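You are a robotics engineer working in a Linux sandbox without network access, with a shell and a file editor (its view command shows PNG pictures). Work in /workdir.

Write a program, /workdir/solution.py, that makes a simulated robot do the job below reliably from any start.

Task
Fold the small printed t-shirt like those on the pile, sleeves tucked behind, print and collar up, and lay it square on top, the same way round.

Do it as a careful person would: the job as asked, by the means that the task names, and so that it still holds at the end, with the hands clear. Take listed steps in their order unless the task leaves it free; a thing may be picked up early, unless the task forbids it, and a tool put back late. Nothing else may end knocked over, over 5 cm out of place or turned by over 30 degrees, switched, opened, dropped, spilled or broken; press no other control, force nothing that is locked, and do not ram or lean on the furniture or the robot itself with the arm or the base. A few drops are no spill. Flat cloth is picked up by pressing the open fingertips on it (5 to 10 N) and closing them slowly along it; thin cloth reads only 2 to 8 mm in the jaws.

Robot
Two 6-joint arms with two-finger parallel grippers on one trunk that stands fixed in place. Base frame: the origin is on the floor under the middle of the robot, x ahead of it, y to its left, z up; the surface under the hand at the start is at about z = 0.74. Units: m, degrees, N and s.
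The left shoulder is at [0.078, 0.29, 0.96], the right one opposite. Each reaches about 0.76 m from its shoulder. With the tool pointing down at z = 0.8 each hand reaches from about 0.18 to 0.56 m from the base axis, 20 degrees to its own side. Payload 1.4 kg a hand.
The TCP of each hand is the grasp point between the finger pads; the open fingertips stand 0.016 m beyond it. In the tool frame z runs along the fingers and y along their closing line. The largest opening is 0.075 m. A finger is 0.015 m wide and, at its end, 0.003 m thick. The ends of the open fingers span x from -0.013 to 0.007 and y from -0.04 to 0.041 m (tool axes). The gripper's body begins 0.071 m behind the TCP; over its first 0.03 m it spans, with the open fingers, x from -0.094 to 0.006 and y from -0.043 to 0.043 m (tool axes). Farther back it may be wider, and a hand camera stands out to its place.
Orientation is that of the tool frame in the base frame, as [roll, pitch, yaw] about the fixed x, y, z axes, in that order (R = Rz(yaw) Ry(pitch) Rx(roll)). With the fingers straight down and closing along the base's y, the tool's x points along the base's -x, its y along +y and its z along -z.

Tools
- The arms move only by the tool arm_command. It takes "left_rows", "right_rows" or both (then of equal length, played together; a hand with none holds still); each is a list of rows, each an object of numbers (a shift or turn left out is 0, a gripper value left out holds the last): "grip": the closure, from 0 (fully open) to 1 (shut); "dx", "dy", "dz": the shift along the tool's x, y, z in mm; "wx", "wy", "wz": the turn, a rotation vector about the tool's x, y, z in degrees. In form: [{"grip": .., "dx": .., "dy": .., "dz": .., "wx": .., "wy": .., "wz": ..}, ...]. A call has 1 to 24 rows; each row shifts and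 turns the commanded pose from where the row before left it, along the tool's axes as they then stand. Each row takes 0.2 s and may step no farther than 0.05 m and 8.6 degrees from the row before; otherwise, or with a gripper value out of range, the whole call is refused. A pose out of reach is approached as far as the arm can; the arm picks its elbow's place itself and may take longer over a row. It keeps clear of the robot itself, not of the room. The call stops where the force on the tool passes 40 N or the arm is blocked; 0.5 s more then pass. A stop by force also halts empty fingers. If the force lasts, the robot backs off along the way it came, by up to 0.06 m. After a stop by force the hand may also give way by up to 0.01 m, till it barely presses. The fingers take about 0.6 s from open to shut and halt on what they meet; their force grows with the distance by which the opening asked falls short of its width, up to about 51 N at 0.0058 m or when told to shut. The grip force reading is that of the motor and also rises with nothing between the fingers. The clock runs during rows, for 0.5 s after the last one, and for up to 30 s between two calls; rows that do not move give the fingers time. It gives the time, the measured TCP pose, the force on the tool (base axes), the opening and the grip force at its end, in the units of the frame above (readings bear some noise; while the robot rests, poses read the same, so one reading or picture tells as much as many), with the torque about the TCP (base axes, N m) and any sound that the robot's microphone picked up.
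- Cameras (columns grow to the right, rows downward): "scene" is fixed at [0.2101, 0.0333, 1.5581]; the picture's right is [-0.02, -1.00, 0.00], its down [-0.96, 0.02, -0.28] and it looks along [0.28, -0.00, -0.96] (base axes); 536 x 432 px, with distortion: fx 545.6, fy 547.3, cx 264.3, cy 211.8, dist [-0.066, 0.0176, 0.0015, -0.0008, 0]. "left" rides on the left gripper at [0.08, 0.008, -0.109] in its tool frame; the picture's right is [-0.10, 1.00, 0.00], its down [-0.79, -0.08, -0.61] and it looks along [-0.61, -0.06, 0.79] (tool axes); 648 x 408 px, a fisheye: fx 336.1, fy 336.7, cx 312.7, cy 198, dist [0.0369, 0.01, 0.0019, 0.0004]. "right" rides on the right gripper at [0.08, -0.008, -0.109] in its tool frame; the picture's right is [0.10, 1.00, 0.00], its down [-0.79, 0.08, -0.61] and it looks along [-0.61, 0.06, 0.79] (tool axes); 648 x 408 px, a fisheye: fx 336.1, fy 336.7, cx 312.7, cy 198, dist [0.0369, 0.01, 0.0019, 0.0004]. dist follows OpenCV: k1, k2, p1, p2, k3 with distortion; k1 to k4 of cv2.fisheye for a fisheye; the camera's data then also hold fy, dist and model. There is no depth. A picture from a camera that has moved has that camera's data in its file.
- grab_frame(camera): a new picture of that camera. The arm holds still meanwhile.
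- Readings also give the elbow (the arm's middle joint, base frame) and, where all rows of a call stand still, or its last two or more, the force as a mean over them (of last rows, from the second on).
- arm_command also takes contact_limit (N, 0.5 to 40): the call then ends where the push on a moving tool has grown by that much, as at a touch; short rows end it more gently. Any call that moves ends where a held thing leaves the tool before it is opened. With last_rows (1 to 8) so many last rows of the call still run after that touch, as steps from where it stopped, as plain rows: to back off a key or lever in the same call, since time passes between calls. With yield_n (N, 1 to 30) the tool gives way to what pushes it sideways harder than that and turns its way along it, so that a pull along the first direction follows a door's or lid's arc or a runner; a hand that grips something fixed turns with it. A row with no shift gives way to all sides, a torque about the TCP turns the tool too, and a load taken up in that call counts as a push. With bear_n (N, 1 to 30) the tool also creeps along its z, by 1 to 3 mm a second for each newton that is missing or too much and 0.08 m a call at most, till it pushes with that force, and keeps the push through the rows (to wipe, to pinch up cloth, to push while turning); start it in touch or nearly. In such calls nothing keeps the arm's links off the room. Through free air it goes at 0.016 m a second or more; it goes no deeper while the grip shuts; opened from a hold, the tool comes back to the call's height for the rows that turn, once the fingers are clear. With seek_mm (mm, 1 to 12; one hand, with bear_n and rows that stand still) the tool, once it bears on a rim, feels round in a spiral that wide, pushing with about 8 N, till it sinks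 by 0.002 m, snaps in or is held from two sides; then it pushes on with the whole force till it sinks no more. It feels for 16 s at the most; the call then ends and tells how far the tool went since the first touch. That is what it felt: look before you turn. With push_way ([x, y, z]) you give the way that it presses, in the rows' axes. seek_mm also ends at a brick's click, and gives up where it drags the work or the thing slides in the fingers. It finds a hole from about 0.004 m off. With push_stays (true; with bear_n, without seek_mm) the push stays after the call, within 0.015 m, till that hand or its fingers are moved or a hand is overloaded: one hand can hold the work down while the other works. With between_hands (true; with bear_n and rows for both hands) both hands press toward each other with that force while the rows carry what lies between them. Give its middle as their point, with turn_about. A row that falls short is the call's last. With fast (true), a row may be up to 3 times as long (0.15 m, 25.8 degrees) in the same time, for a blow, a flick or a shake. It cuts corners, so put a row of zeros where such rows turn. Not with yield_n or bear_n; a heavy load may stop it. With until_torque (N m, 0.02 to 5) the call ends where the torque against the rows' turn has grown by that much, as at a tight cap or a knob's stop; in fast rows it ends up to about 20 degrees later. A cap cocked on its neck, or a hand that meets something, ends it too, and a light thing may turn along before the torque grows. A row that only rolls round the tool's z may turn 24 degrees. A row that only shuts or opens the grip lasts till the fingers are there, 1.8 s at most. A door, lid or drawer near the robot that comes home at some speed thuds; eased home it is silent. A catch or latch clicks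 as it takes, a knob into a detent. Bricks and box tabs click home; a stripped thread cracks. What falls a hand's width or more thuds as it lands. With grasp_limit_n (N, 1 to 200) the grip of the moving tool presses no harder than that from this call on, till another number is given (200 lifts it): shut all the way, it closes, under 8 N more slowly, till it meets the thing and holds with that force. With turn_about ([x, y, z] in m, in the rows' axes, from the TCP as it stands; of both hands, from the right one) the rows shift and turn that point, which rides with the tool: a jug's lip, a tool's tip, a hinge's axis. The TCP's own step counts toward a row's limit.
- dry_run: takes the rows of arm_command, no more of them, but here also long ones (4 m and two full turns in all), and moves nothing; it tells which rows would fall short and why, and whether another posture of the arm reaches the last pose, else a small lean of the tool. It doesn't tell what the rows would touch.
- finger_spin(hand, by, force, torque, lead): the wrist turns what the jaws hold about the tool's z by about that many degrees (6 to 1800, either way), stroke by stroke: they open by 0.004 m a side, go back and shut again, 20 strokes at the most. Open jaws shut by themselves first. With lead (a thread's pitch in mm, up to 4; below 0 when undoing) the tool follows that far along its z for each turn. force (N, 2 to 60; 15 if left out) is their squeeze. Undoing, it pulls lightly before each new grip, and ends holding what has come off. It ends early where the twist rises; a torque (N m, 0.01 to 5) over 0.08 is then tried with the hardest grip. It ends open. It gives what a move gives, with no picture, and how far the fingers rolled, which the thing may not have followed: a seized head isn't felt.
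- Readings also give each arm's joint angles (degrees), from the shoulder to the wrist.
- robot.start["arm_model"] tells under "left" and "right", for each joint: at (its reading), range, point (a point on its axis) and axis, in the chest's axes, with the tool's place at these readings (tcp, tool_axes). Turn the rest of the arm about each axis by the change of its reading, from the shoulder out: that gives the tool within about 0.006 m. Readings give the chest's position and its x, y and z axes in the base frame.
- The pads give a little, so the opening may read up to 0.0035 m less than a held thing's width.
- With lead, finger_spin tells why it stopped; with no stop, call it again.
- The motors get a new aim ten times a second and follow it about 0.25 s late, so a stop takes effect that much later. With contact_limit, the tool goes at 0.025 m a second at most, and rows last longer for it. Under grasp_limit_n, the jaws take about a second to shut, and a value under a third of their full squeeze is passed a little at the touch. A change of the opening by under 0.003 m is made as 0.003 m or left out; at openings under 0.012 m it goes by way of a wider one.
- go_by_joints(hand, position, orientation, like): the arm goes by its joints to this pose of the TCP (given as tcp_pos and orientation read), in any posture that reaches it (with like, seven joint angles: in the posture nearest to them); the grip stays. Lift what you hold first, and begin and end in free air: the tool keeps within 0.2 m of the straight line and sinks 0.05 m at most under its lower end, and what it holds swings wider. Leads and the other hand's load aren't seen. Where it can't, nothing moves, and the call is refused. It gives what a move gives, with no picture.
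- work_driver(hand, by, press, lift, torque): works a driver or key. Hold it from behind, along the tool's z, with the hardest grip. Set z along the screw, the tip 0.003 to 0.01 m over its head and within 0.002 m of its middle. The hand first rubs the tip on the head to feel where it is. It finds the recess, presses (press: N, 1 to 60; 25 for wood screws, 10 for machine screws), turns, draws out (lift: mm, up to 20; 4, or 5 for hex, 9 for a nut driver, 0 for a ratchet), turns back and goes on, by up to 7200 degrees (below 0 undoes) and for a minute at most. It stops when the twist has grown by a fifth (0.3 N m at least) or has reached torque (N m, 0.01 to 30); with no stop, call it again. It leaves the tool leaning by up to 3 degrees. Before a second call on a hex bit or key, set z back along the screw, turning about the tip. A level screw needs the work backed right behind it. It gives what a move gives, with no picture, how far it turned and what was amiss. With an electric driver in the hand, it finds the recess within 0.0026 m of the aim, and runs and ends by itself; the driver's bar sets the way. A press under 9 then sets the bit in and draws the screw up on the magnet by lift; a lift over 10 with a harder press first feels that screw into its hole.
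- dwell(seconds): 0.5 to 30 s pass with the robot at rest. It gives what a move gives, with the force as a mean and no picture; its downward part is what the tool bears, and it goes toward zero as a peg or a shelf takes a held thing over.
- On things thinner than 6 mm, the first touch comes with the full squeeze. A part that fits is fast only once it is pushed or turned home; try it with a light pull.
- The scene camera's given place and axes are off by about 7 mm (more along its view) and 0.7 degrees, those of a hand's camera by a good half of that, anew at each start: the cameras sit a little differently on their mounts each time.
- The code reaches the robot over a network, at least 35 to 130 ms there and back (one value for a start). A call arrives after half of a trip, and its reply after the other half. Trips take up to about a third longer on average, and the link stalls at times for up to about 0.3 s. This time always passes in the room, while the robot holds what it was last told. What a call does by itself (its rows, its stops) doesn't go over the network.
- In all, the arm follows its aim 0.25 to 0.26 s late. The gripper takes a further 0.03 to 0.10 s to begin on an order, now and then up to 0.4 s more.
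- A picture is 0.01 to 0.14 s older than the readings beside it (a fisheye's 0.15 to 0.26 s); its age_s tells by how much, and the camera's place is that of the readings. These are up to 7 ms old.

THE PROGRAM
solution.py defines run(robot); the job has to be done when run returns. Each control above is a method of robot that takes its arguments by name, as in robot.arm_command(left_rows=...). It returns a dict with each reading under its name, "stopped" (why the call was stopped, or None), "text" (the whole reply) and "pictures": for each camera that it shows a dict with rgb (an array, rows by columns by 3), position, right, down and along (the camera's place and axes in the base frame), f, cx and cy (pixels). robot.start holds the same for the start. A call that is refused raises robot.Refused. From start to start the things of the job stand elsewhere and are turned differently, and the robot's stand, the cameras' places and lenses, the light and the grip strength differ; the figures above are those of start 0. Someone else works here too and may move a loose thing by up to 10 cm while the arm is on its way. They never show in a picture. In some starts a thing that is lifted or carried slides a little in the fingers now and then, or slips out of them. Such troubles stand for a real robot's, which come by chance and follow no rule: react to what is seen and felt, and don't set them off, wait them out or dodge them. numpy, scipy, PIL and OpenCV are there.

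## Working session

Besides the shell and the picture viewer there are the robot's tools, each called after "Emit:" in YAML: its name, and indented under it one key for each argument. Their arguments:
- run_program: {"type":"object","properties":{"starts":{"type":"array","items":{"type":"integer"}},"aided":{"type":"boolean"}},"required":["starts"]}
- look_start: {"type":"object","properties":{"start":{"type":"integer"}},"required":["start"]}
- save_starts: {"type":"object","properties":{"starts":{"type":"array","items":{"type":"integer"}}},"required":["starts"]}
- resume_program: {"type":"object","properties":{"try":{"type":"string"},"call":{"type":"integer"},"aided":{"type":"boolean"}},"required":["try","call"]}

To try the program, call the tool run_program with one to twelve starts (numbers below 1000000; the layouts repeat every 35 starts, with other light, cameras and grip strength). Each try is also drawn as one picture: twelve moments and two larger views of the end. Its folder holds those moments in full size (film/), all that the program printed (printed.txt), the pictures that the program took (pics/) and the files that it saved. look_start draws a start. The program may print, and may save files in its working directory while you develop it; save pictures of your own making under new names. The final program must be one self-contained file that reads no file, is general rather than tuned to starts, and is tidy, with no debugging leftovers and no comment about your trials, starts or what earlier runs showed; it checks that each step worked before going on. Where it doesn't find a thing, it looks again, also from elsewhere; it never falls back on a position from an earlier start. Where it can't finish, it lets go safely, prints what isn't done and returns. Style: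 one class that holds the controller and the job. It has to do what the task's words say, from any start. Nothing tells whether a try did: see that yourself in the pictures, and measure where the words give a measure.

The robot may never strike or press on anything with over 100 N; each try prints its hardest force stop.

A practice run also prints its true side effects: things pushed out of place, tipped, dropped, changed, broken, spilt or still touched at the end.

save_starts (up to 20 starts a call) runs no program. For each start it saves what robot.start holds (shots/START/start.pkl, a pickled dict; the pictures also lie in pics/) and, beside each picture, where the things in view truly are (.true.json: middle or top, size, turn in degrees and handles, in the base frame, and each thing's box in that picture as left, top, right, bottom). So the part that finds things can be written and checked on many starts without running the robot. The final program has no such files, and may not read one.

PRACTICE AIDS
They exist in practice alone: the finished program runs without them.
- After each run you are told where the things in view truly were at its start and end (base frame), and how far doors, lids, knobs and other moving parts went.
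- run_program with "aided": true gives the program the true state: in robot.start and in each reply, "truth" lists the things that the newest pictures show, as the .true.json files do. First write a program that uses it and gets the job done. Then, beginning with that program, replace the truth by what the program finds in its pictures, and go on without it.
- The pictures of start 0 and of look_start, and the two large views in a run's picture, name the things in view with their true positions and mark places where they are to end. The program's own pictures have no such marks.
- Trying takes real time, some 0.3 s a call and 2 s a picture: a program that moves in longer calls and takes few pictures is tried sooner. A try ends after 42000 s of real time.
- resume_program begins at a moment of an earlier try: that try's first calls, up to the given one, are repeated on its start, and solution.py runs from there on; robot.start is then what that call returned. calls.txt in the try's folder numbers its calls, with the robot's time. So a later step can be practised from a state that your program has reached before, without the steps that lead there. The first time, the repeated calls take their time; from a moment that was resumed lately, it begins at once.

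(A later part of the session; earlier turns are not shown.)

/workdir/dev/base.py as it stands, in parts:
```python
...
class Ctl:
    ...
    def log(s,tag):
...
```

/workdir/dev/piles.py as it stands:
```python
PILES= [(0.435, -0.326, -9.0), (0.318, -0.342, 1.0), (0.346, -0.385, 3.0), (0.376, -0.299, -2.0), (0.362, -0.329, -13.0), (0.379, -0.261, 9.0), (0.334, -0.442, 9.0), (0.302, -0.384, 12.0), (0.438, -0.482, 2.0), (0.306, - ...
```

View /workdir/dev/s1.png

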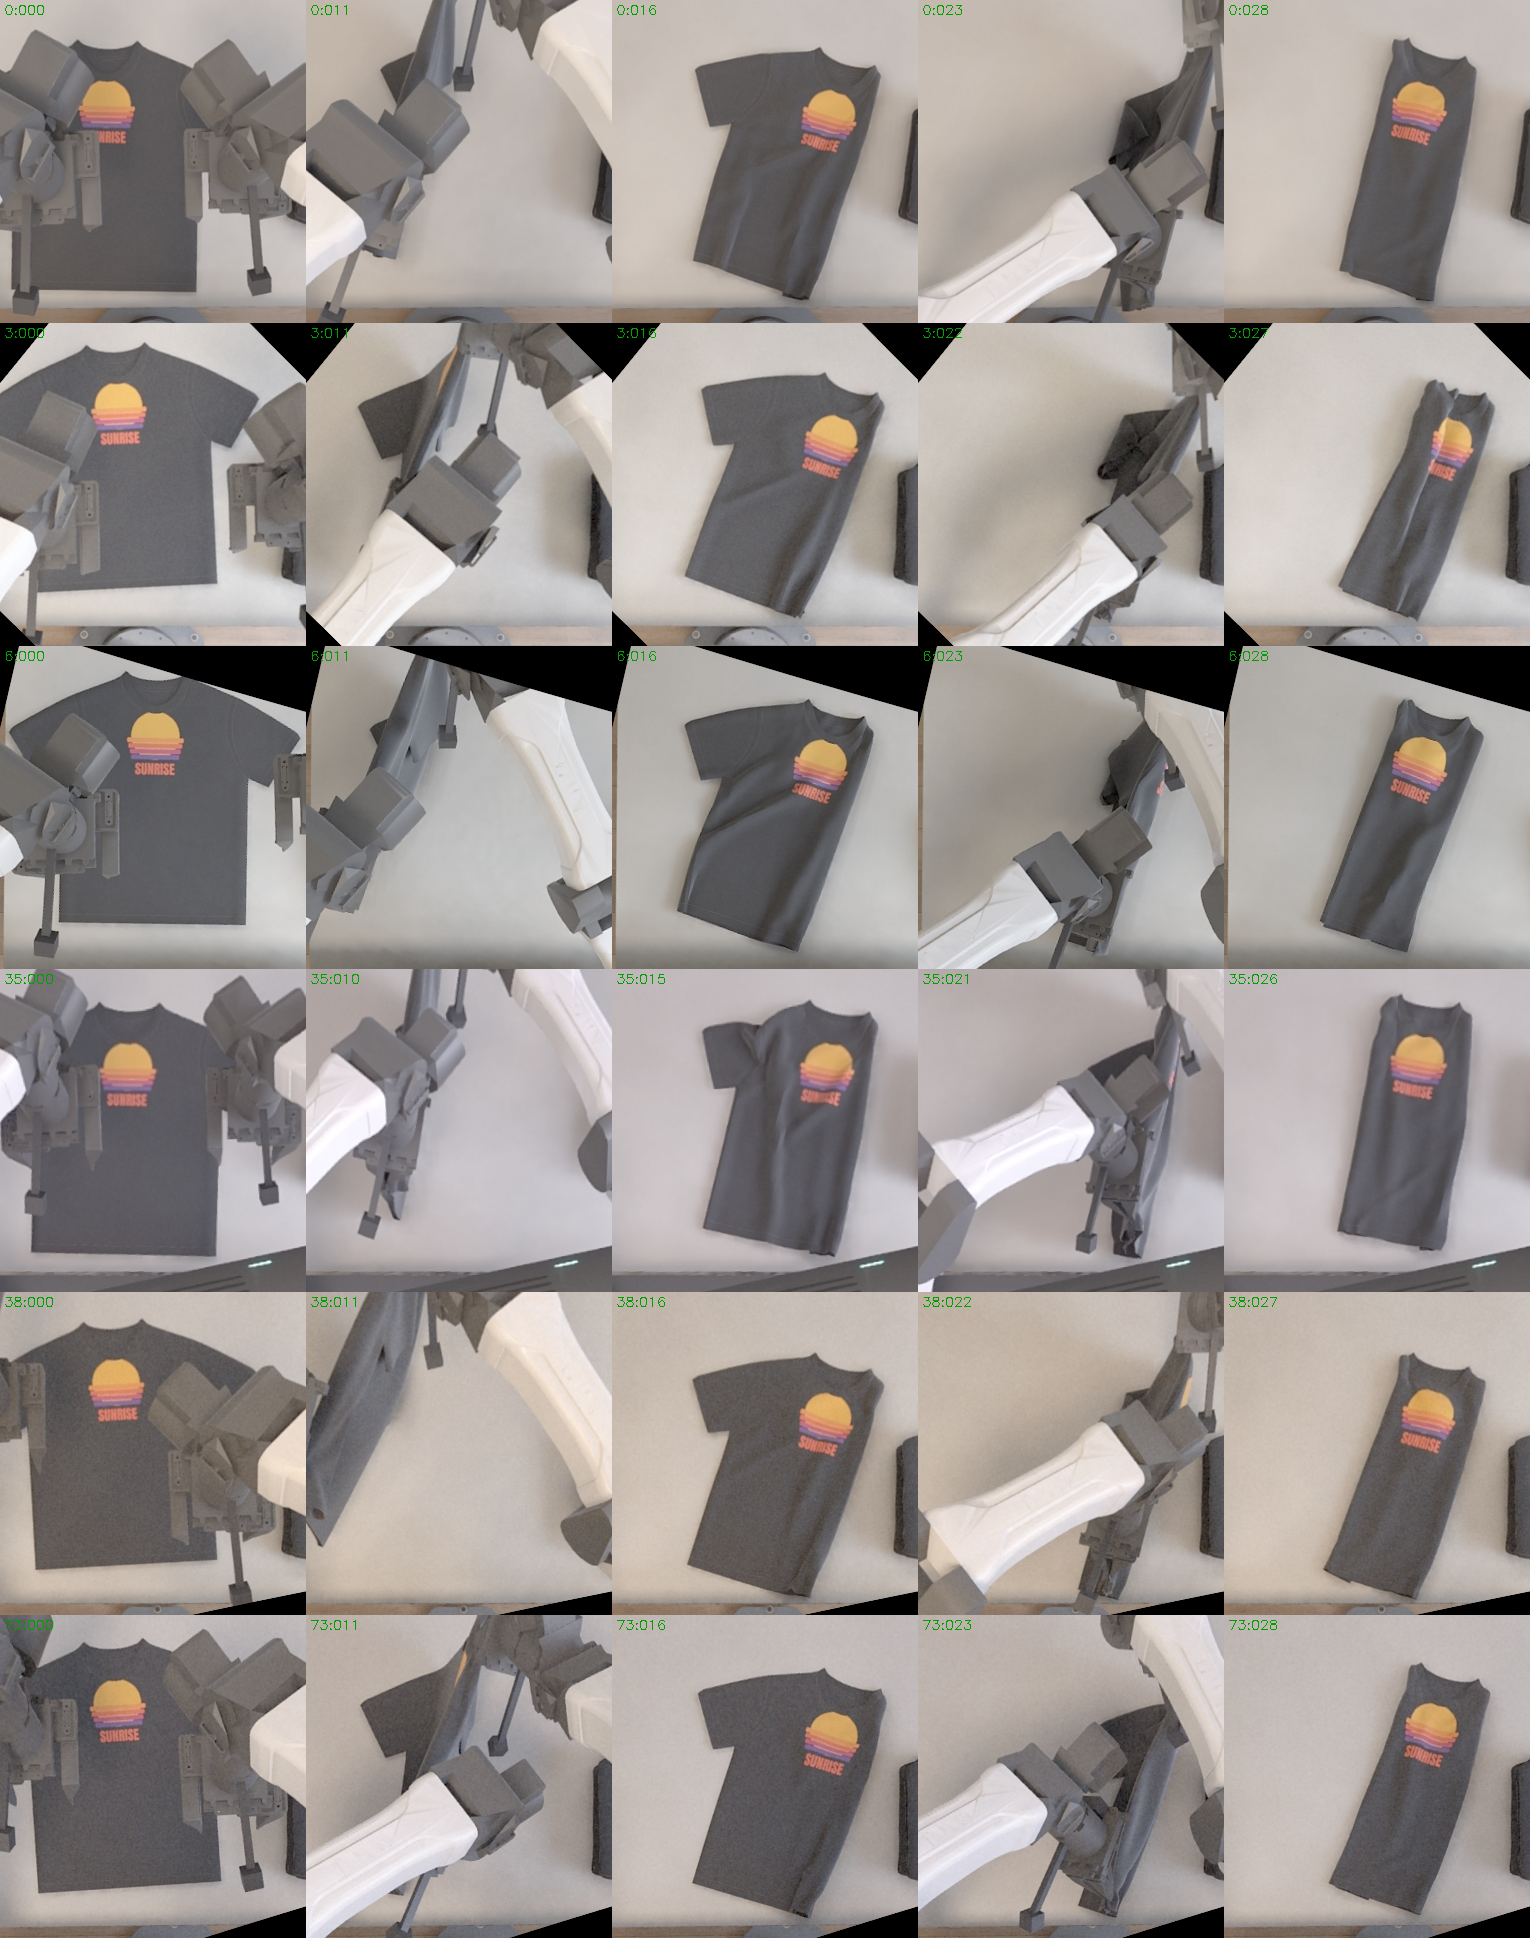

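View /workdir/dev/s2.png

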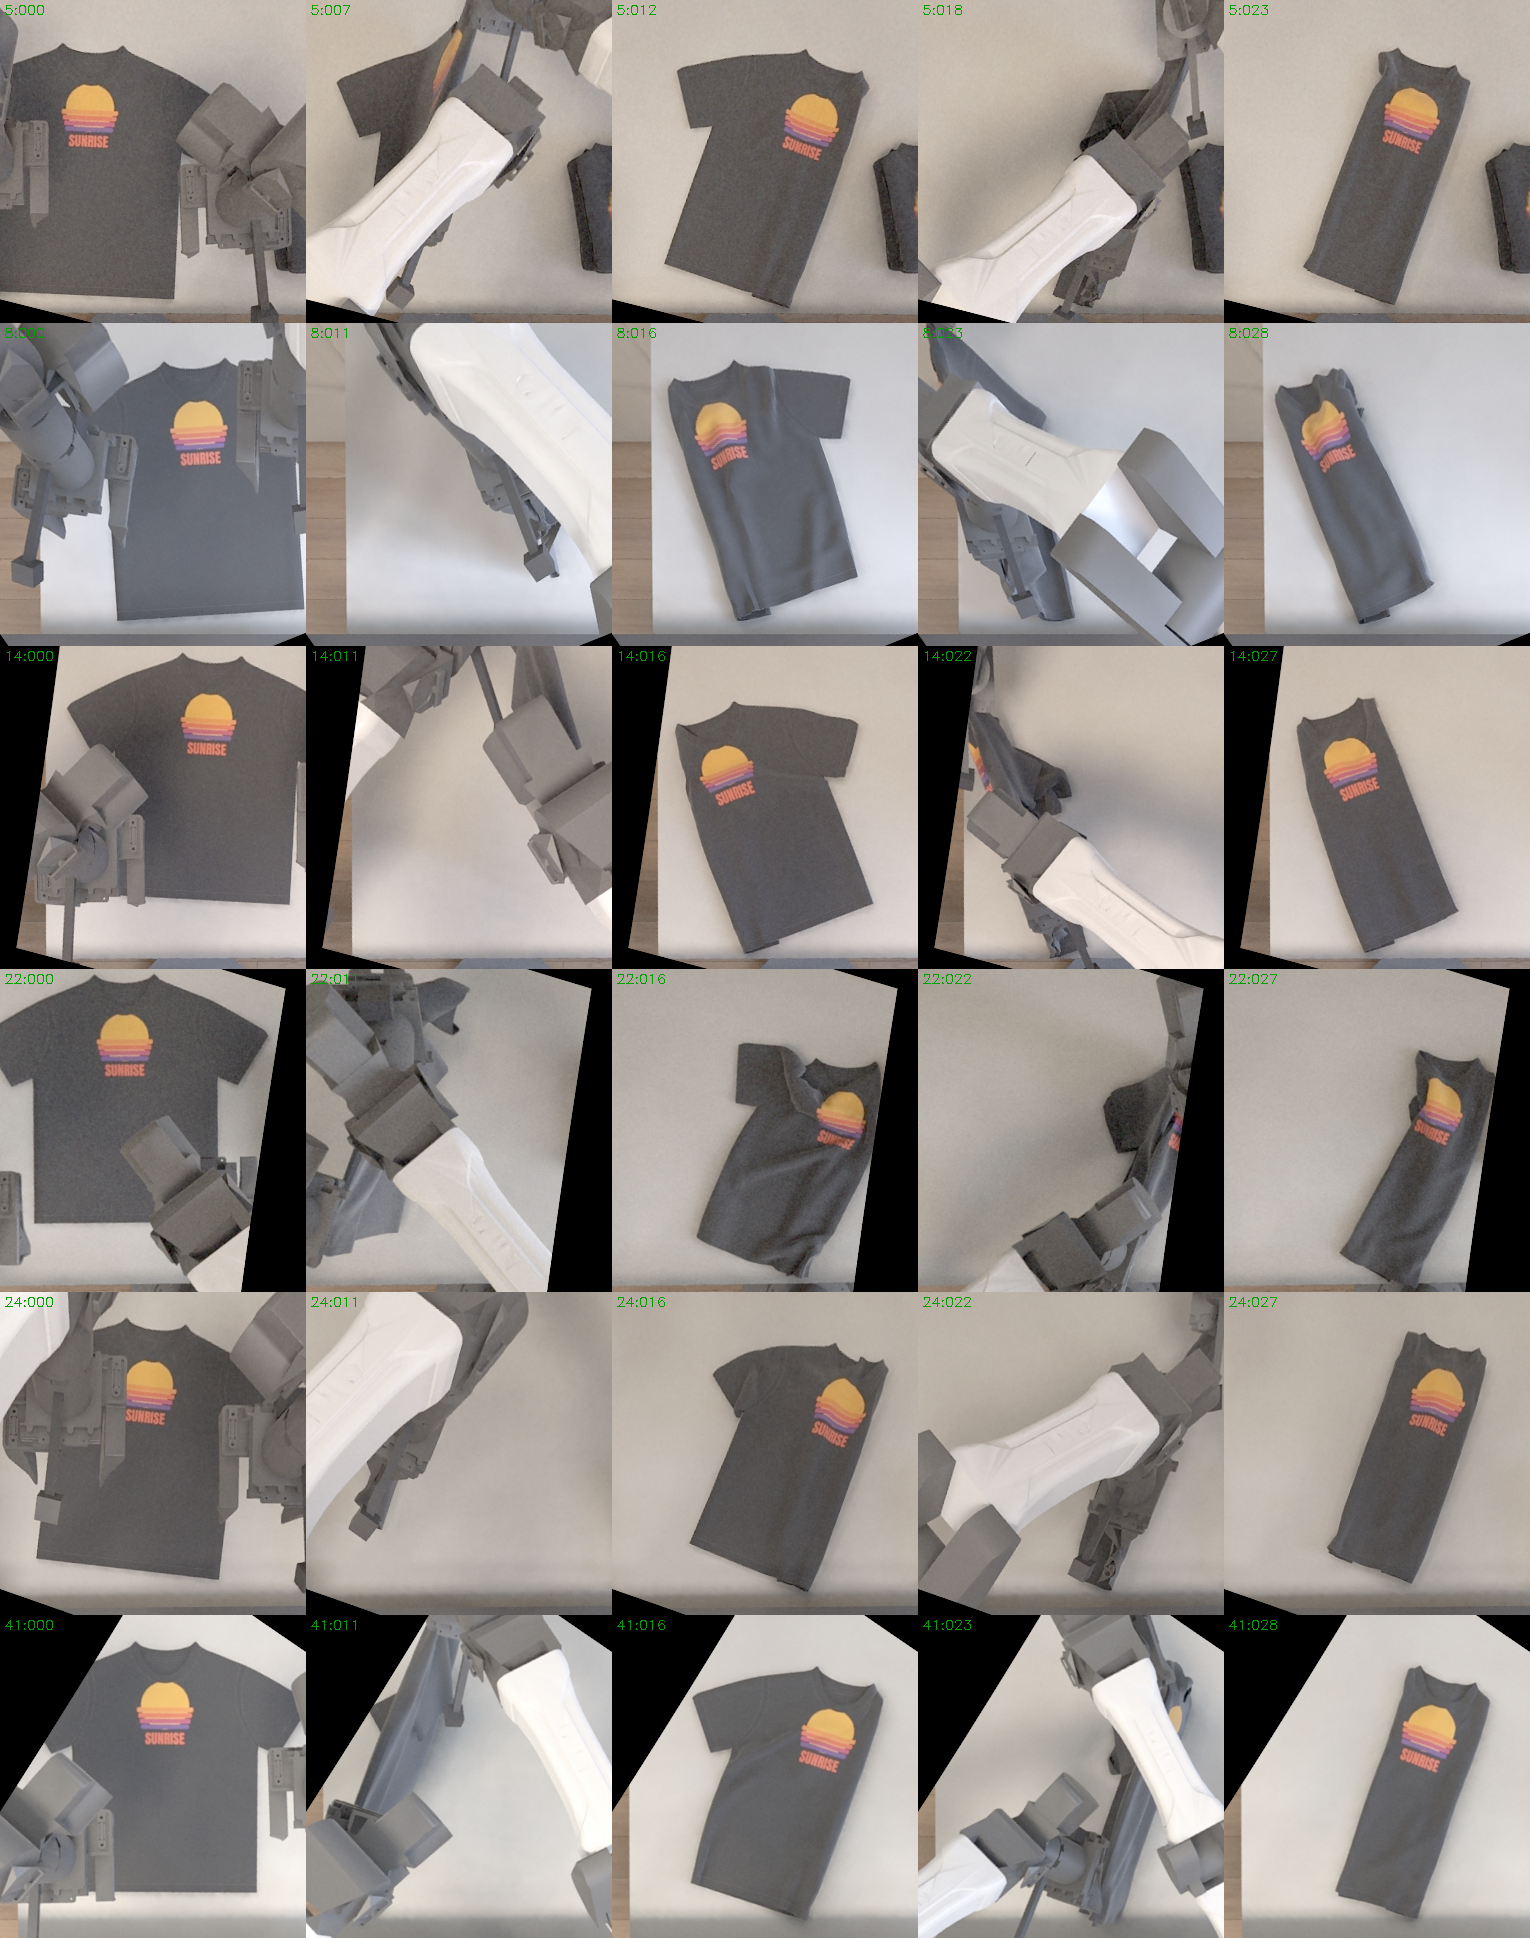

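View /workdir/dev/sheet.png

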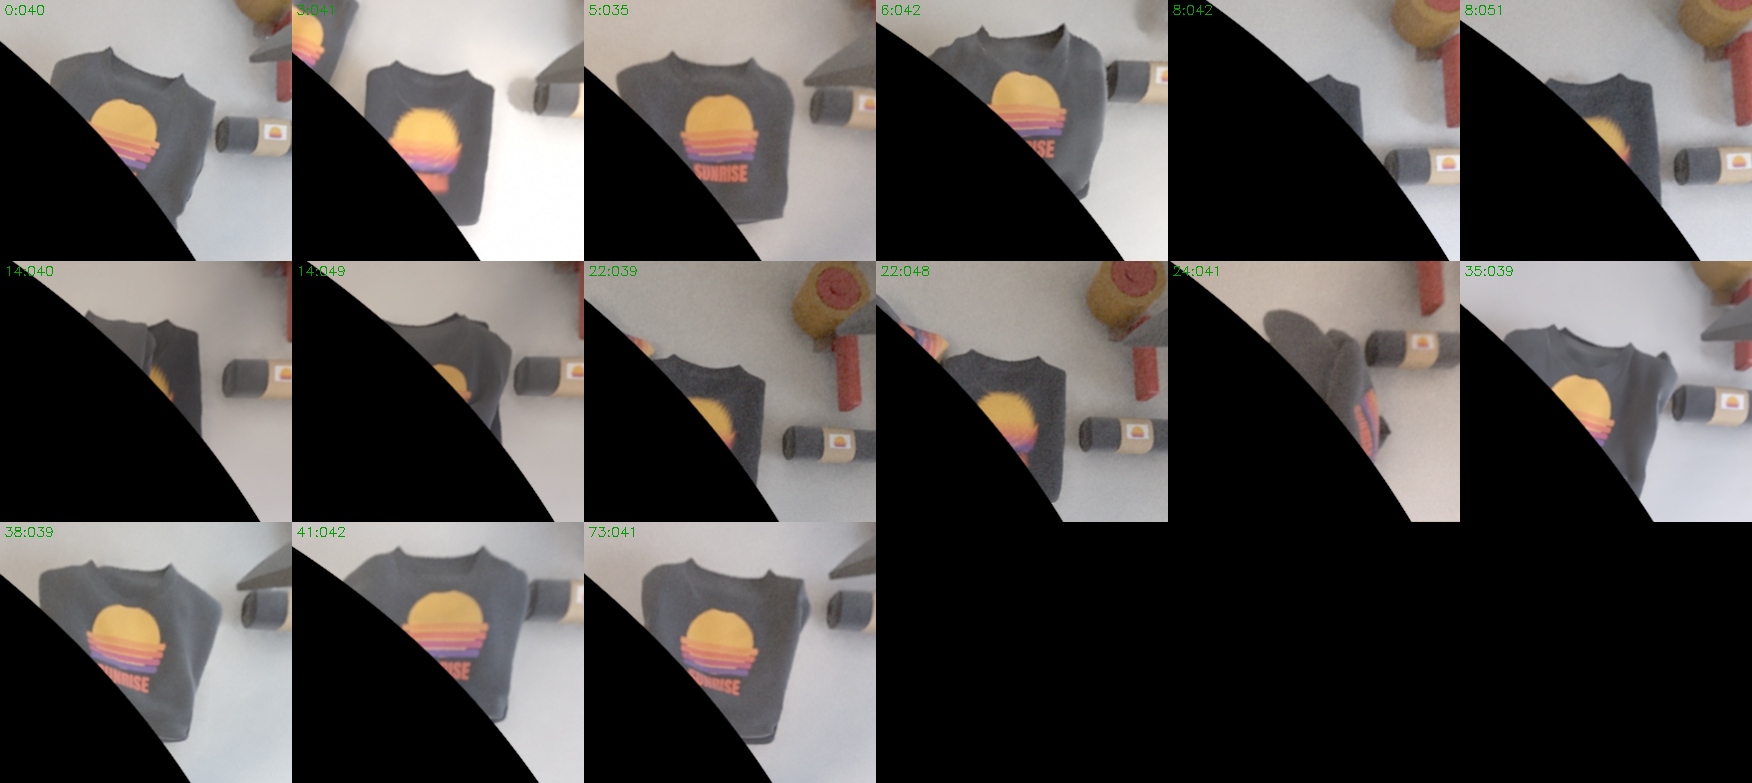

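```bash
cd /workdir && ls runs/013_start5/film; python3 -c "
import cv2
print(cv2.imread('runs/013_start5/film.png').shape)
"; cat runs/013_start5/log.txt | cut -c1-200; for s in 3 8 22 24; do echo == $s; grep -B1 '!' runs/013_start$s/log.txt | cut -c1-260; grep close runs/013_start$s/log.txt| cut -c1-200; done
```

```text
00_0s.png
01_5s.png
02_11s.png
03_19s.png
04_19s.png
05_26s.png
06_31s.png
07_39s.png
08_39s.png
09_54s.png
10_62s.png
11_65s.png
(1000, 1280, 3)
{'H1': 0.19, 'H2': 0.155, 'roll': 20, 'v': 0.08, 'pull': 0.004, 'un': 0.022, 'uf': 0.39, 'rot': 20, 'over': 0.008, 'vh': 0.064}
over    t=2.6 r=5 | 0.247 0.134 0.878 e(2 -1 -2) Fz2 o74.9 g0 | 0.605 -0.003 0.882 e(1 -4 2) Fz-1 o74.9 g0
press   t=5.4 r=63 | 0.246 0.071 0.743 e(3 -4 1) Fz11 o47.8 g0 | 0.603 0.062 0.745 e(-3 1 3) Fz12 o47.8 g0
close   t=7.8 r=189 | 0.246 0.069 0.742 e(3 -6 0) Fz12 o3.1 g55 | 0.601 0.066 0.744 e(-4 5 2) Fz9 o2.9 g55
lift    t=10.9 r=299 | 0.282 0.153 0.930 e(2 -1 -2) Fz-1 o3.1 g54 | 0.622 0.031 0.911 e(-6 4 -21) Fz1 o2.9 g55
TRUTH hang [0.477, 0.109, 0.826] [[0.258, 0.205, 0.742], [0.256, 0.162, 0.866], [0.567, 0.043, 0.749], [0.612, 0.241, 0.742]] [0.666, 0.031, 0.838] 0.944
lay     t=14.3 r=398 | 0.230 0.004 0.759 e(6 0 -1) Fz1 o3.1 g55 | 0.566 -0.122 0.757 e(-7 1 -3) Fz1 o2.9 g55
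grip    t=15.2 r=424 | 0.229 0.002 0.758 e(4 -1 -2) Fz0 o22.9 g0 | 0.568 -0.121 0.759 e(-5 2 -1) Fz1 o22.9 g0
aside   t=19.1 r=484 | 0.297 0.423 1.005 e(-3 3 5) Fz-0 o22.9 g0 | 0.303 -0.420 0.997 e(3 0 -3) Fz-2 o22.9 g0
TRUTH tucked [0.455, 0.016, 0.745] [[0.28, 0.209, 0.742], [0.223, 0.052, 0.742], [0.56, 0.019, 0.741], [0.632, 0.178, 0.742]] [0.633, -0.087, 0.742] 0.765
over    t=22.8 r=493 | 0.293 0.174 0.877 e(1 -3 -3) Fz-0 o22.9 g0 | 0.603 -0.052 0.884 e(2 5 4) Fz-1 o22.9 g0
press   t=25.7 r=535 | 0.275 0.117 0.742 e(2 -3 0) Fz11 o47.8 g0 | 0.620 0.002 0.744 e(-1 2 2) Fz9 o47.8 g0
close   t=27.6 r=586 | 0.274 0.115 0.741 e(1 -5 -1) Fz11 o3.1 g54 | 0.619 0.004 0.743 e(-1 4 1) Fz10 o3.4 g54
lift    t=30.4 r=651 | 0.235 0.003 0.897 e(7 0 0) Fz-0 o3.1 g55 | 0.582 -0.119 0.885 e(-2 1 -12) Fz0 o3.1 g54
TRUTH hang [0.429, -0.056, 0.807] [[0.22, 0.027, 0.839], [0.223, 0.056, 0.742], [0.535, -0.042, 0.757], [0.535, -0.065, 0.748]] [0.609, -0.128, 0.823] 0.908
lay     t=33.9 r=727 | 0.280 0.129 0.758 e(8 0 -2) Fz0 o3.1 g54 | 0.626 0.012 0.764 e(0 5 4) Fz2 o3.1 g55
grip    t=34.9 r=747 | 0.279 0.129 0.757 e(7 0 -3) Fz1 o22.1 g0 | 0.628 0.012 0.766 e(1 6 6) Fz1 o22.1 g0
aside   t=39.2 r=783 | 0.296 0.417 0.997 e(-4 -3 -3) Fz-1 o22.1 g0 | 0.296 -0.418 1.003 e(-4 2 3) Fz0 o22.1 g0
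TRUTH tucked [0.452, 0.003, 0.748] [[0.248, 0.104, 0.742], [0.227, 0.058, 0.742], [0.542, -0.021, 0.755], [0.541, -0.061, 0.745]] [0.638, -0.054, 0.742] 0.77
over    t=43.8 r=792 | 0.458 0.109 0.893 e(-6 1 1) Fz-1 o22.1 g0 | 0.406 -0.091 0.895 e(3 0 3) Fz-0 o22.1 g0
press   t=46.6 r=830 | 0.453 0.069 0.748 e(1 -1 6) Fz10 o48.1 g0 | 0.419 -0.055 0.746 e(4 -3 4) Fz9 o48.1 g0
close   t=48.6 r=908 | 0.454 0.068 0.747 e(2 -2 5) Fz12 o4.7 g47 | 0.415 -0.055 0.745 e(1 -2 3) Fz12 o4.9 g44
lift    t=53.8 r=1093 | 0.489 -0.178 1.067 e(-3 -3 14) Fz-0 o4.4 g46 | 0.504 -0.306 1.052 e(-9 2 -1) Fz-2 o4.7 g44
lay     t=57.6 r=1257 | 0.278 -0.212 0.825 e(9 -2 -3) Fz1 o4.4 g46 | 0.297 -0.342 0.825 e(6 0 -3) Fz-0 o4.7 g43
grip    t=58.5 r=1302 | 0.274 -0.213 0.824 e(4 -2 -4) Fz-0 o22.4 g0 | 0.296 -0.345 0.824 e(5 -2 -4) Fz0 o22.6 g0
aside   t=61.6 r=1350 | 0.380 0.152 1.000 e(0 2 0) Fz1 o22.4 g0 | 0.390 -0.312 1.002 e(-2 -2 2) Fz-1 o22.6 g0
view    t=64.8 r=1356 | 0.379 0.153 0.999 e(-1 3 -1) Fz1 o22.4 g0 | 0.342 -0.238 1.090 e(-7 -1 -1) Fz1 o74.9 g0
TRUTH laid [0.374, -0.259, 0.814] [[0.457, -0.182, 0.807], [0.456, -0.331, 0.804], [0.42, -0.249, 0.809], [0.453, -0.255, 0.813]] [0.484, -0.255, 0.804] 0.835
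== 3
press   t=13.2 r=413 | 0.289 -0.009 0.749 e(0 -2 -3) Fz1 o3.0 g41 | 0.633 0.016 0.752 e(2 5 10) Fz2 o48.0 g0
      ! stopped in row 11 (right hand): the arm was blocked; the commanded pose is now the measured one
--
lay     t=40.5 r=982 | 0.254 0.031 0.826 e(-19 -63 66) Fz1 o2.9 g51 | 0.595 -0.105 0.830 e(-31 -69 70) Fz0 o3.4 g47
      ! right hand OOR: row 6 (row 6: the arm can't take that pose from this posture; short by 0.01 m and 1.0 degrees)
--
lift    t=60.8 r=1307 | 0.435 0.012 0.805 e(-68 248 -248) Fz-1 o0.0 g2 | 0.399 -0.121 0.817 e(-100 249 -236) Fz-2 o0.0 g23
      ! stopped in row 5 (right hand): the held thing left the tool; the commanded pose is now the measured one
close   t=6.6 r=142 | 0.290 -0.014 0.743 e(2 -7 1) Fz10 o3.2 g42 | 0.291 -0.424 0.998 e(-9 -4 -2) Fz-1 o75.0 g0
close   t=15.4 r=504 | 0.289 -0.010 0.749 e(0 0 0) Fz1 o3.0 g42 | 0.633 0.016 0.753 e(0 0 1) Fz-0 o2.2 g52
close   t=35.5 r=831 | 0.275 0.081 0.741 e(1 -4 -1) Fz11 o3.0 g51 | 0.619 -0.035 0.746 e(-1 7 4) Fz10 o3.4 g47
close   t=58.5 r=1268 | 0.448 0.001 0.746 e(10 -7 4) Fz13 o0.0 g5 | 0.391 -0.116 0.744 e(-9 -2 2) Fz18 o0.0 g23
== 8
lift    t=63.8 r=1394 | 0.399 0.118 0.822 e(-157 400 -231) Fz-2 o2.9 g51 | 0.446 -0.011 0.818 e(-115 405 -235) Fz-1 o0.0 g0
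      ! stopped in row 5 (right hand): the held thing left the tool; the commanded pose is now the measured one
lay     t=71.9 r=1592 | 0.422 -0.286 0.909 e(90 4 81) Fz1 o2.5 g52 | 0.402 -0.416 0.885 e(66 7 57) Fz0 o0.0 g0
      ! left hand OOR: row 8 (row 8: the arm is stretched; short by 0.022 m and 3.0 degrees)
close   t=7.2 r=151 | 0.292 0.421 1.002 e(-8 1 2) Fz-2 o75.0 g0 | 0.230 -0.003 0.745 e(-1 0 3) Fz13 o3.2 g52
close   t=15.7 r=450 | 0.598 0.011 0.752 e(-1 -9 10) Fz12 o2.7 g52 | 0.231 -0.004 0.748 e(0 -1 -4) Fz0 o3.2 g52
close   t=36.9 r=835 | 0.633 0.034 0.752 e(2 -12 10) Fz12 o2.9 g51 | 0.279 -0.056 0.744 e(2 -2 2) Fz13 o3.6 g52
close   t=61.6 r=1335 | 0.406 0.111 0.750 e(7 -2 8) Fz15 o2.9 g52 | 0.442 -0.008 0.743 e(-3 -2 1) Fz12 o0.0 g4
close   t=87.0 r=1687 | 0.367 0.153 0.997 e(-13 3 -3) Fz1 o22.7 g0 | 0.422 -0.417 0.799 e(-4 -3 -13) Fz3 o0.2 g0
== 22
lift    t=60.4 r=1380 | 0.446 -0.049 1.055 e(-158 190 2) Fz-1 o1.9 g52 | 0.437 -0.189 1.054 e(-157 183 1) Fz-2 o0.0 g40
      ! left hand OOR: row 14 (row 14: the arm can't take that pose from this posture; short by 0.006 m and 1.0 degrees)
lay     t=63.2 r=1429 | 0.553 -0.173 1.015 e(174 50 187) Fz1 o1.9 g52 | 0.551 -0.313 1.031 e(181 44 203) Fz-1 o0.0 g40
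      ! left hand OOR: row 9 (row 9: the arm is stretched; short by 0.011 m and 2.0 degrees)
--
aside   t=69.2 r=1489 | 0.529 0.059 0.987 e(149 -91 -13) Fz2 o22.7 g0 | 0.483 -0.383 0.994 e(9 -3 -6) Fz-0 o22.1 g0
      ! stopped in row 18 (left hand): the arm was blocked; the commanded pose is now the measured one
close   t=6.8 r=148 | 0.328 -0.011 0.745 e(3 1 3) Fz13 o3.2 g43 | 0.296 -0.422 1.000 e(-4 -2 0) Fz-2 o74.9 g0
close   t=14.8 r=476 | 0.329 -0.013 0.749 e(3 -1 -3) Fz-0 o3.2 g42 | 0.637 -0.019 0.727 e(-12 -5 -15) Fz7 o3.2 g51
close   t=35.6 r=869 | 0.271 0.040 0.745 e(3 -4 3) Fz14 o3.5 g51 | 0.601 -0.087 0.730 e(-15 -8 -12) Fz8 o1.9 g41
close   t=56.4 r=1278 | 0.389 -0.005 0.746 e(-10 1 4) Fz13 o1.9 g51 | 0.362 -0.138 0.736 e(-12 -7 -6) Fz8 o0.0 g40
close   t=77.8 r=1543 | 0.526 0.060 0.977 e(-3 1 -10) Fz1 o22.7 g0 | 0.461 -0.352 0.799 e(1 4 -13) Fz5 o0.0 g0
== 24
aside   t=48.3 r=1146 | 0.295 0.419 0.999 e(-5 -1 -1) Fz1 o22.7 g0 | 0.289 -0.415 0.993 e(-11 5 -7) Fz-1 o22.1 g0
      ! stopped in row 17 (right hand): the arm was blocked; the commanded pose is now the measured one
--
lift    t=64.0 r=1459 | 0.467 0.027 0.825 e(36 347 -228) Fz-2 o0.0 g23 | 0.438 -0.115 0.830 e(18 338 -223) Fz-2 o2.5 g57
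      ! stopped in row 5 (left hand): the held thing left the tool; the commanded pose is now the measured one
close   t=7.0 r=150 | 0.274 -0.024 0.742 e(3 -7 0) Fz10 o3.1 g56 | 0.298 -0.425 1.002 e(-2 -5 2) Fz-1 o75.0 g0
close   t=14.9 r=473 | 0.275 -0.020 0.751 e(3 -3 -1) Fz-0 o3.1 g55 | 0.614 -0.061 0.736 e(-10 0 -6) Fz10 o3.6 g55
close   t=36.0 r=845 | 0.293 0.061 0.741 e(1 -4 -1) Fz10 o2.8 g56 | 0.611 -0.075 0.737 e(-8 -2 -5) Fz9 o3.1 g57
close   t=61.8 r=1405 | 0.478 0.021 0.747 e(14 1 5) Fz12 o0.0 g24 | 0.434 -0.116 0.740 e(14 -16 -2) Fz8 o2.5 g56
```

View /workdir/runs/013_start5/film.png

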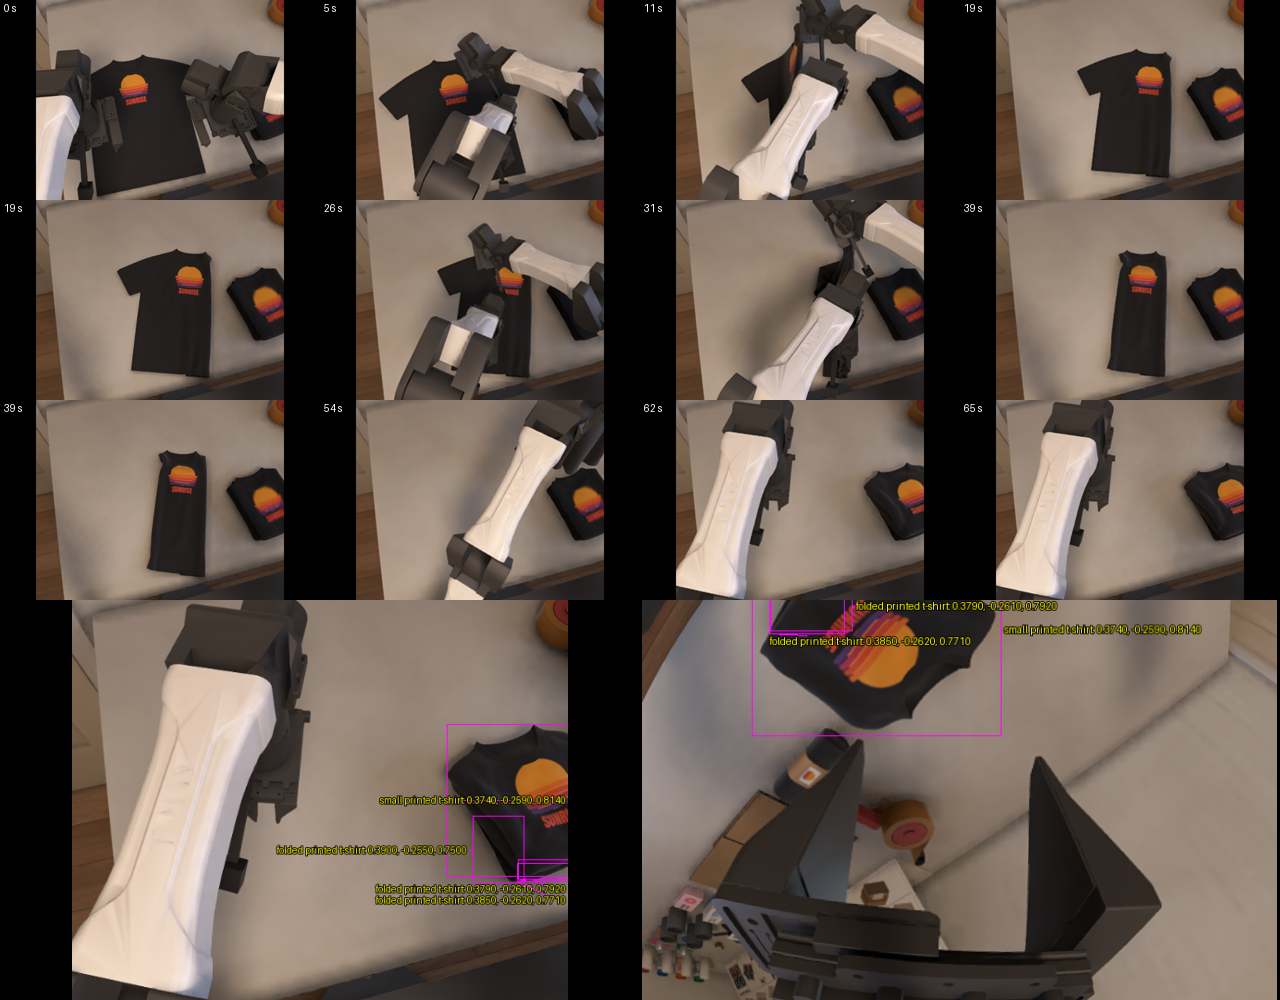

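```bash
cd /workdir && cat > dev/summ.py <<'EOF'
import sys,glob,re,json,numpy as np
sys.path.insert(0,'/workdir/dev'); exec(open('/workdir/dev/piles.py').read())
run=int(sys.argv[1])
def fr(o,a): 
    e=np.array([np.cos(a),np.sin(a)]); return lambda p:((p[:2]-o)@e,(p[:2]-o)@np.array([-e[1],e[0]]))
for d in sorted(glob.glob(f'runs/{run:03d}_*'),key=lambda d:int(d.split('start')[1].split('_')[0])):
    n=int(d.split('start')[1].split('_')[0]); L=open(d+'/log.txt').read().split('\n')
    cl=[re.findall(r' o([\d.]+)',l) for l in L if l.startswith('close')]
    o=f'{n:4d} '+' '.join('/'.join(c) for c in cl)
    for l in L:
        if l.startswith('TRUTH') and l.split()[1] in('tucked','laid','dragged'):
            v=np.array(list(map(float,re.findall(r'-?\d+\.\d+',l)))); P=v[:18].reshape(6,3)
            if l.split()[1]=='tucked':
                e=P[5,:2]-P[0,:2]; f=fr(P[5,:2]-0.432*e/np.linalg.norm(e),np.arctan2(e[1],e[0])); t=' strip '+' '.join('(%d %d)'%tuple(1000*np.array(f(p))) for p in P[1:5])
            else:
                x,y,a=PILES[n%35]; f=fr(np.array([x,y]),np.radians(a)); o+=t+'\n        '+l.split()[1]+' '+' '.join('%s(%d %d %d)'%(k,*(1000*np.array(f(p))),1000*(p[2]-0.802)) for k,p in zip(['c','hl','hr','sr','sl','n'],P))+' top %d'%(1000*(v[18]-0.802)); t=''
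    print(o)
EOF
python3 dev/summ.py 13
python3 - <<'EOF'
import cv2,numpy as np
lut=(255*(np.arange(256)/255)**0.55).astype('u1')
ims=[]
for n in (5,73,38,35,0,6,41,14):
    f=cv2.imread(f'/workdir/runs/013_start{n}/film.png')[600:,:]
    f=np.hstack([f[:,330:570],f[:,640:1100]]); cv2.putText(f,str(n),(4,20),0,0.7,(0,160,0),2); ims.append(lut[f])
cv2.imwrite('/workdir/dev/sheet.png',np.vstack([np.hstack(ims[i:i+2]) for i in range(0,8,2)]))
EOF
```

```text
   0 2.9/75.0 2.9/3.4 3.2/3.4 4.8/4.8 strip (22 -5) (-5 -62) (305 -17) (365 -64)
        laid c(-18 12 11) hl(70 56 4) hr(50 -92 2) sr(6 -11 5) sl(74 3 3) n(97 2 2) top 37
   3 3.2/75.0 3.0/2.2 3.0/3.4 0.0/0.0 strip (19 57) (16 -27) (336 2) (342 -12)
        laid c(55 242 -52) hl(-141 355 -60) hr(-166 272 -61) sr(150 219 -53) sl(152 202 -56) n(241 191 -60) top -21
   5 3.1/2.9 3.1/3.4 4.7/4.9 strip (12 36) (6 -13) (330 3) (341 -35)
        laid c(-4 2 11) hl(89 65 5) hr(65 -81 2) sr(42 5 7) sl(74 -5 10) n(104 -10 2) top 32
   6 2.9/75.1 2.9/2.6 2.9/3.2 2.9/1.7 strip (16 7) (13 -17) (346 -22) (358 31)
        laid c(6 12 11) hl(102 101 -26) hr(61 -66 2) sr(76 -33 5) sl(74 27 4) n(115 -6 0) top 38
   8 75.0/3.2 2.7/3.2 2.9/3.6 2.9/0.0 22.7/0.2 strip (0 20) (39 11) (357 -62) (326 -24)
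        laid c(-17 170 -28) hl(32 239 -60) hr(35 169 -60) sr(50 144 -55) sl(9 122 -51) n(50 233 -59) top 60
        dragged c(-17 170 -28) hl(32 239 -60) hr(35 169 -60) sr(50 144 -55) sl(9 122 -51) n(50 233 -59) top 60
  14 74.9/3.1 3.6/3.1 3.4/3.4 5.7/4.9 22.6/5.2 strip (0 41) (11 -21) (353 4) (286 -28)
        laid c(-21 88 -13) hl(72 133 -49) hr(83 0 4) sr(62 103 -17) sl(2 78 5) n(91 108 -19) top 32
        dragged c(-21 37 -1) hl(61 123 -54) hr(77 -59 3) sr(56 12 6) sl(1 72 6) n(86 5 3) top 39
  22 3.2/74.9 3.2/3.2 3.5/1.9 1.9/0.0 22.7/0.0 strip (18 29) (23 21) (352 48) (370 32)
        laid c(57 160 -29) hl(122 179 -60) hr(17 237 -60) sr(-58 216 -60) sl(30 175 -61) n(74 167 -59) top 41
        dragged c(58 159 -30) hl(122 179 -60) hr(17 237 -60) sr(-58 216 -60) sl(30 175 -61) n(74 167 -59) top 40
  24 3.1/75.0 3.1/3.6 2.8/3.1 0.0/2.5 strip (7 47) (12 -33) (338 45) (334 -30)
        laid c(22 -80 1) hl(140 31 -48) hr(82 -31 2) sr(83 -104 -24) sl(92 -105 -61) n(46 -117 -61) top 52
  35 3.2/75.0 3.0/3.2 3.0/4.0 5.3/4.7 strip (11 29) (2 -64) (311 54) (367 -49)
        laid c(-19 10 10) hl(66 62 8) hr(88 -91 11) sr(30 10 6) sl(49 -2 10) n(82 13 3) top 41
  38 3.3/74.9 3.0/2.3 3.0/3.3 3.3/3.6 strip (7 56) (11 -9) (332 -22) (341 10)
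        laid c(-3 18 10) hl(62 120 -52) hr(78 -39 12) sr(77 -8 8) sl(43 20 5) n(112 14 1) top 39
  41 3.2/75.0 3.0/2.7 3.0/3.3 2.2/3.2 strip (12 2) (10 -7) (329 -10) (355 49)
        laid c(5 18 12) hl(70 96 -60) hr(64 -65 13) sr(58 5 10) sl(112 71 -12) n(110 -9 2) top 40
  73 3.3/75.1 3.0/3.3 3.0/3.3 4.1/4.1 strip (6 43) (9 -5) (324 57) (347 -46)
        laid c(-4 4 11) hl(91 58 7) hr(80 -87 13) sr(65 0 6) sl(74 -20 7) n(104 -2 1) top 43
```

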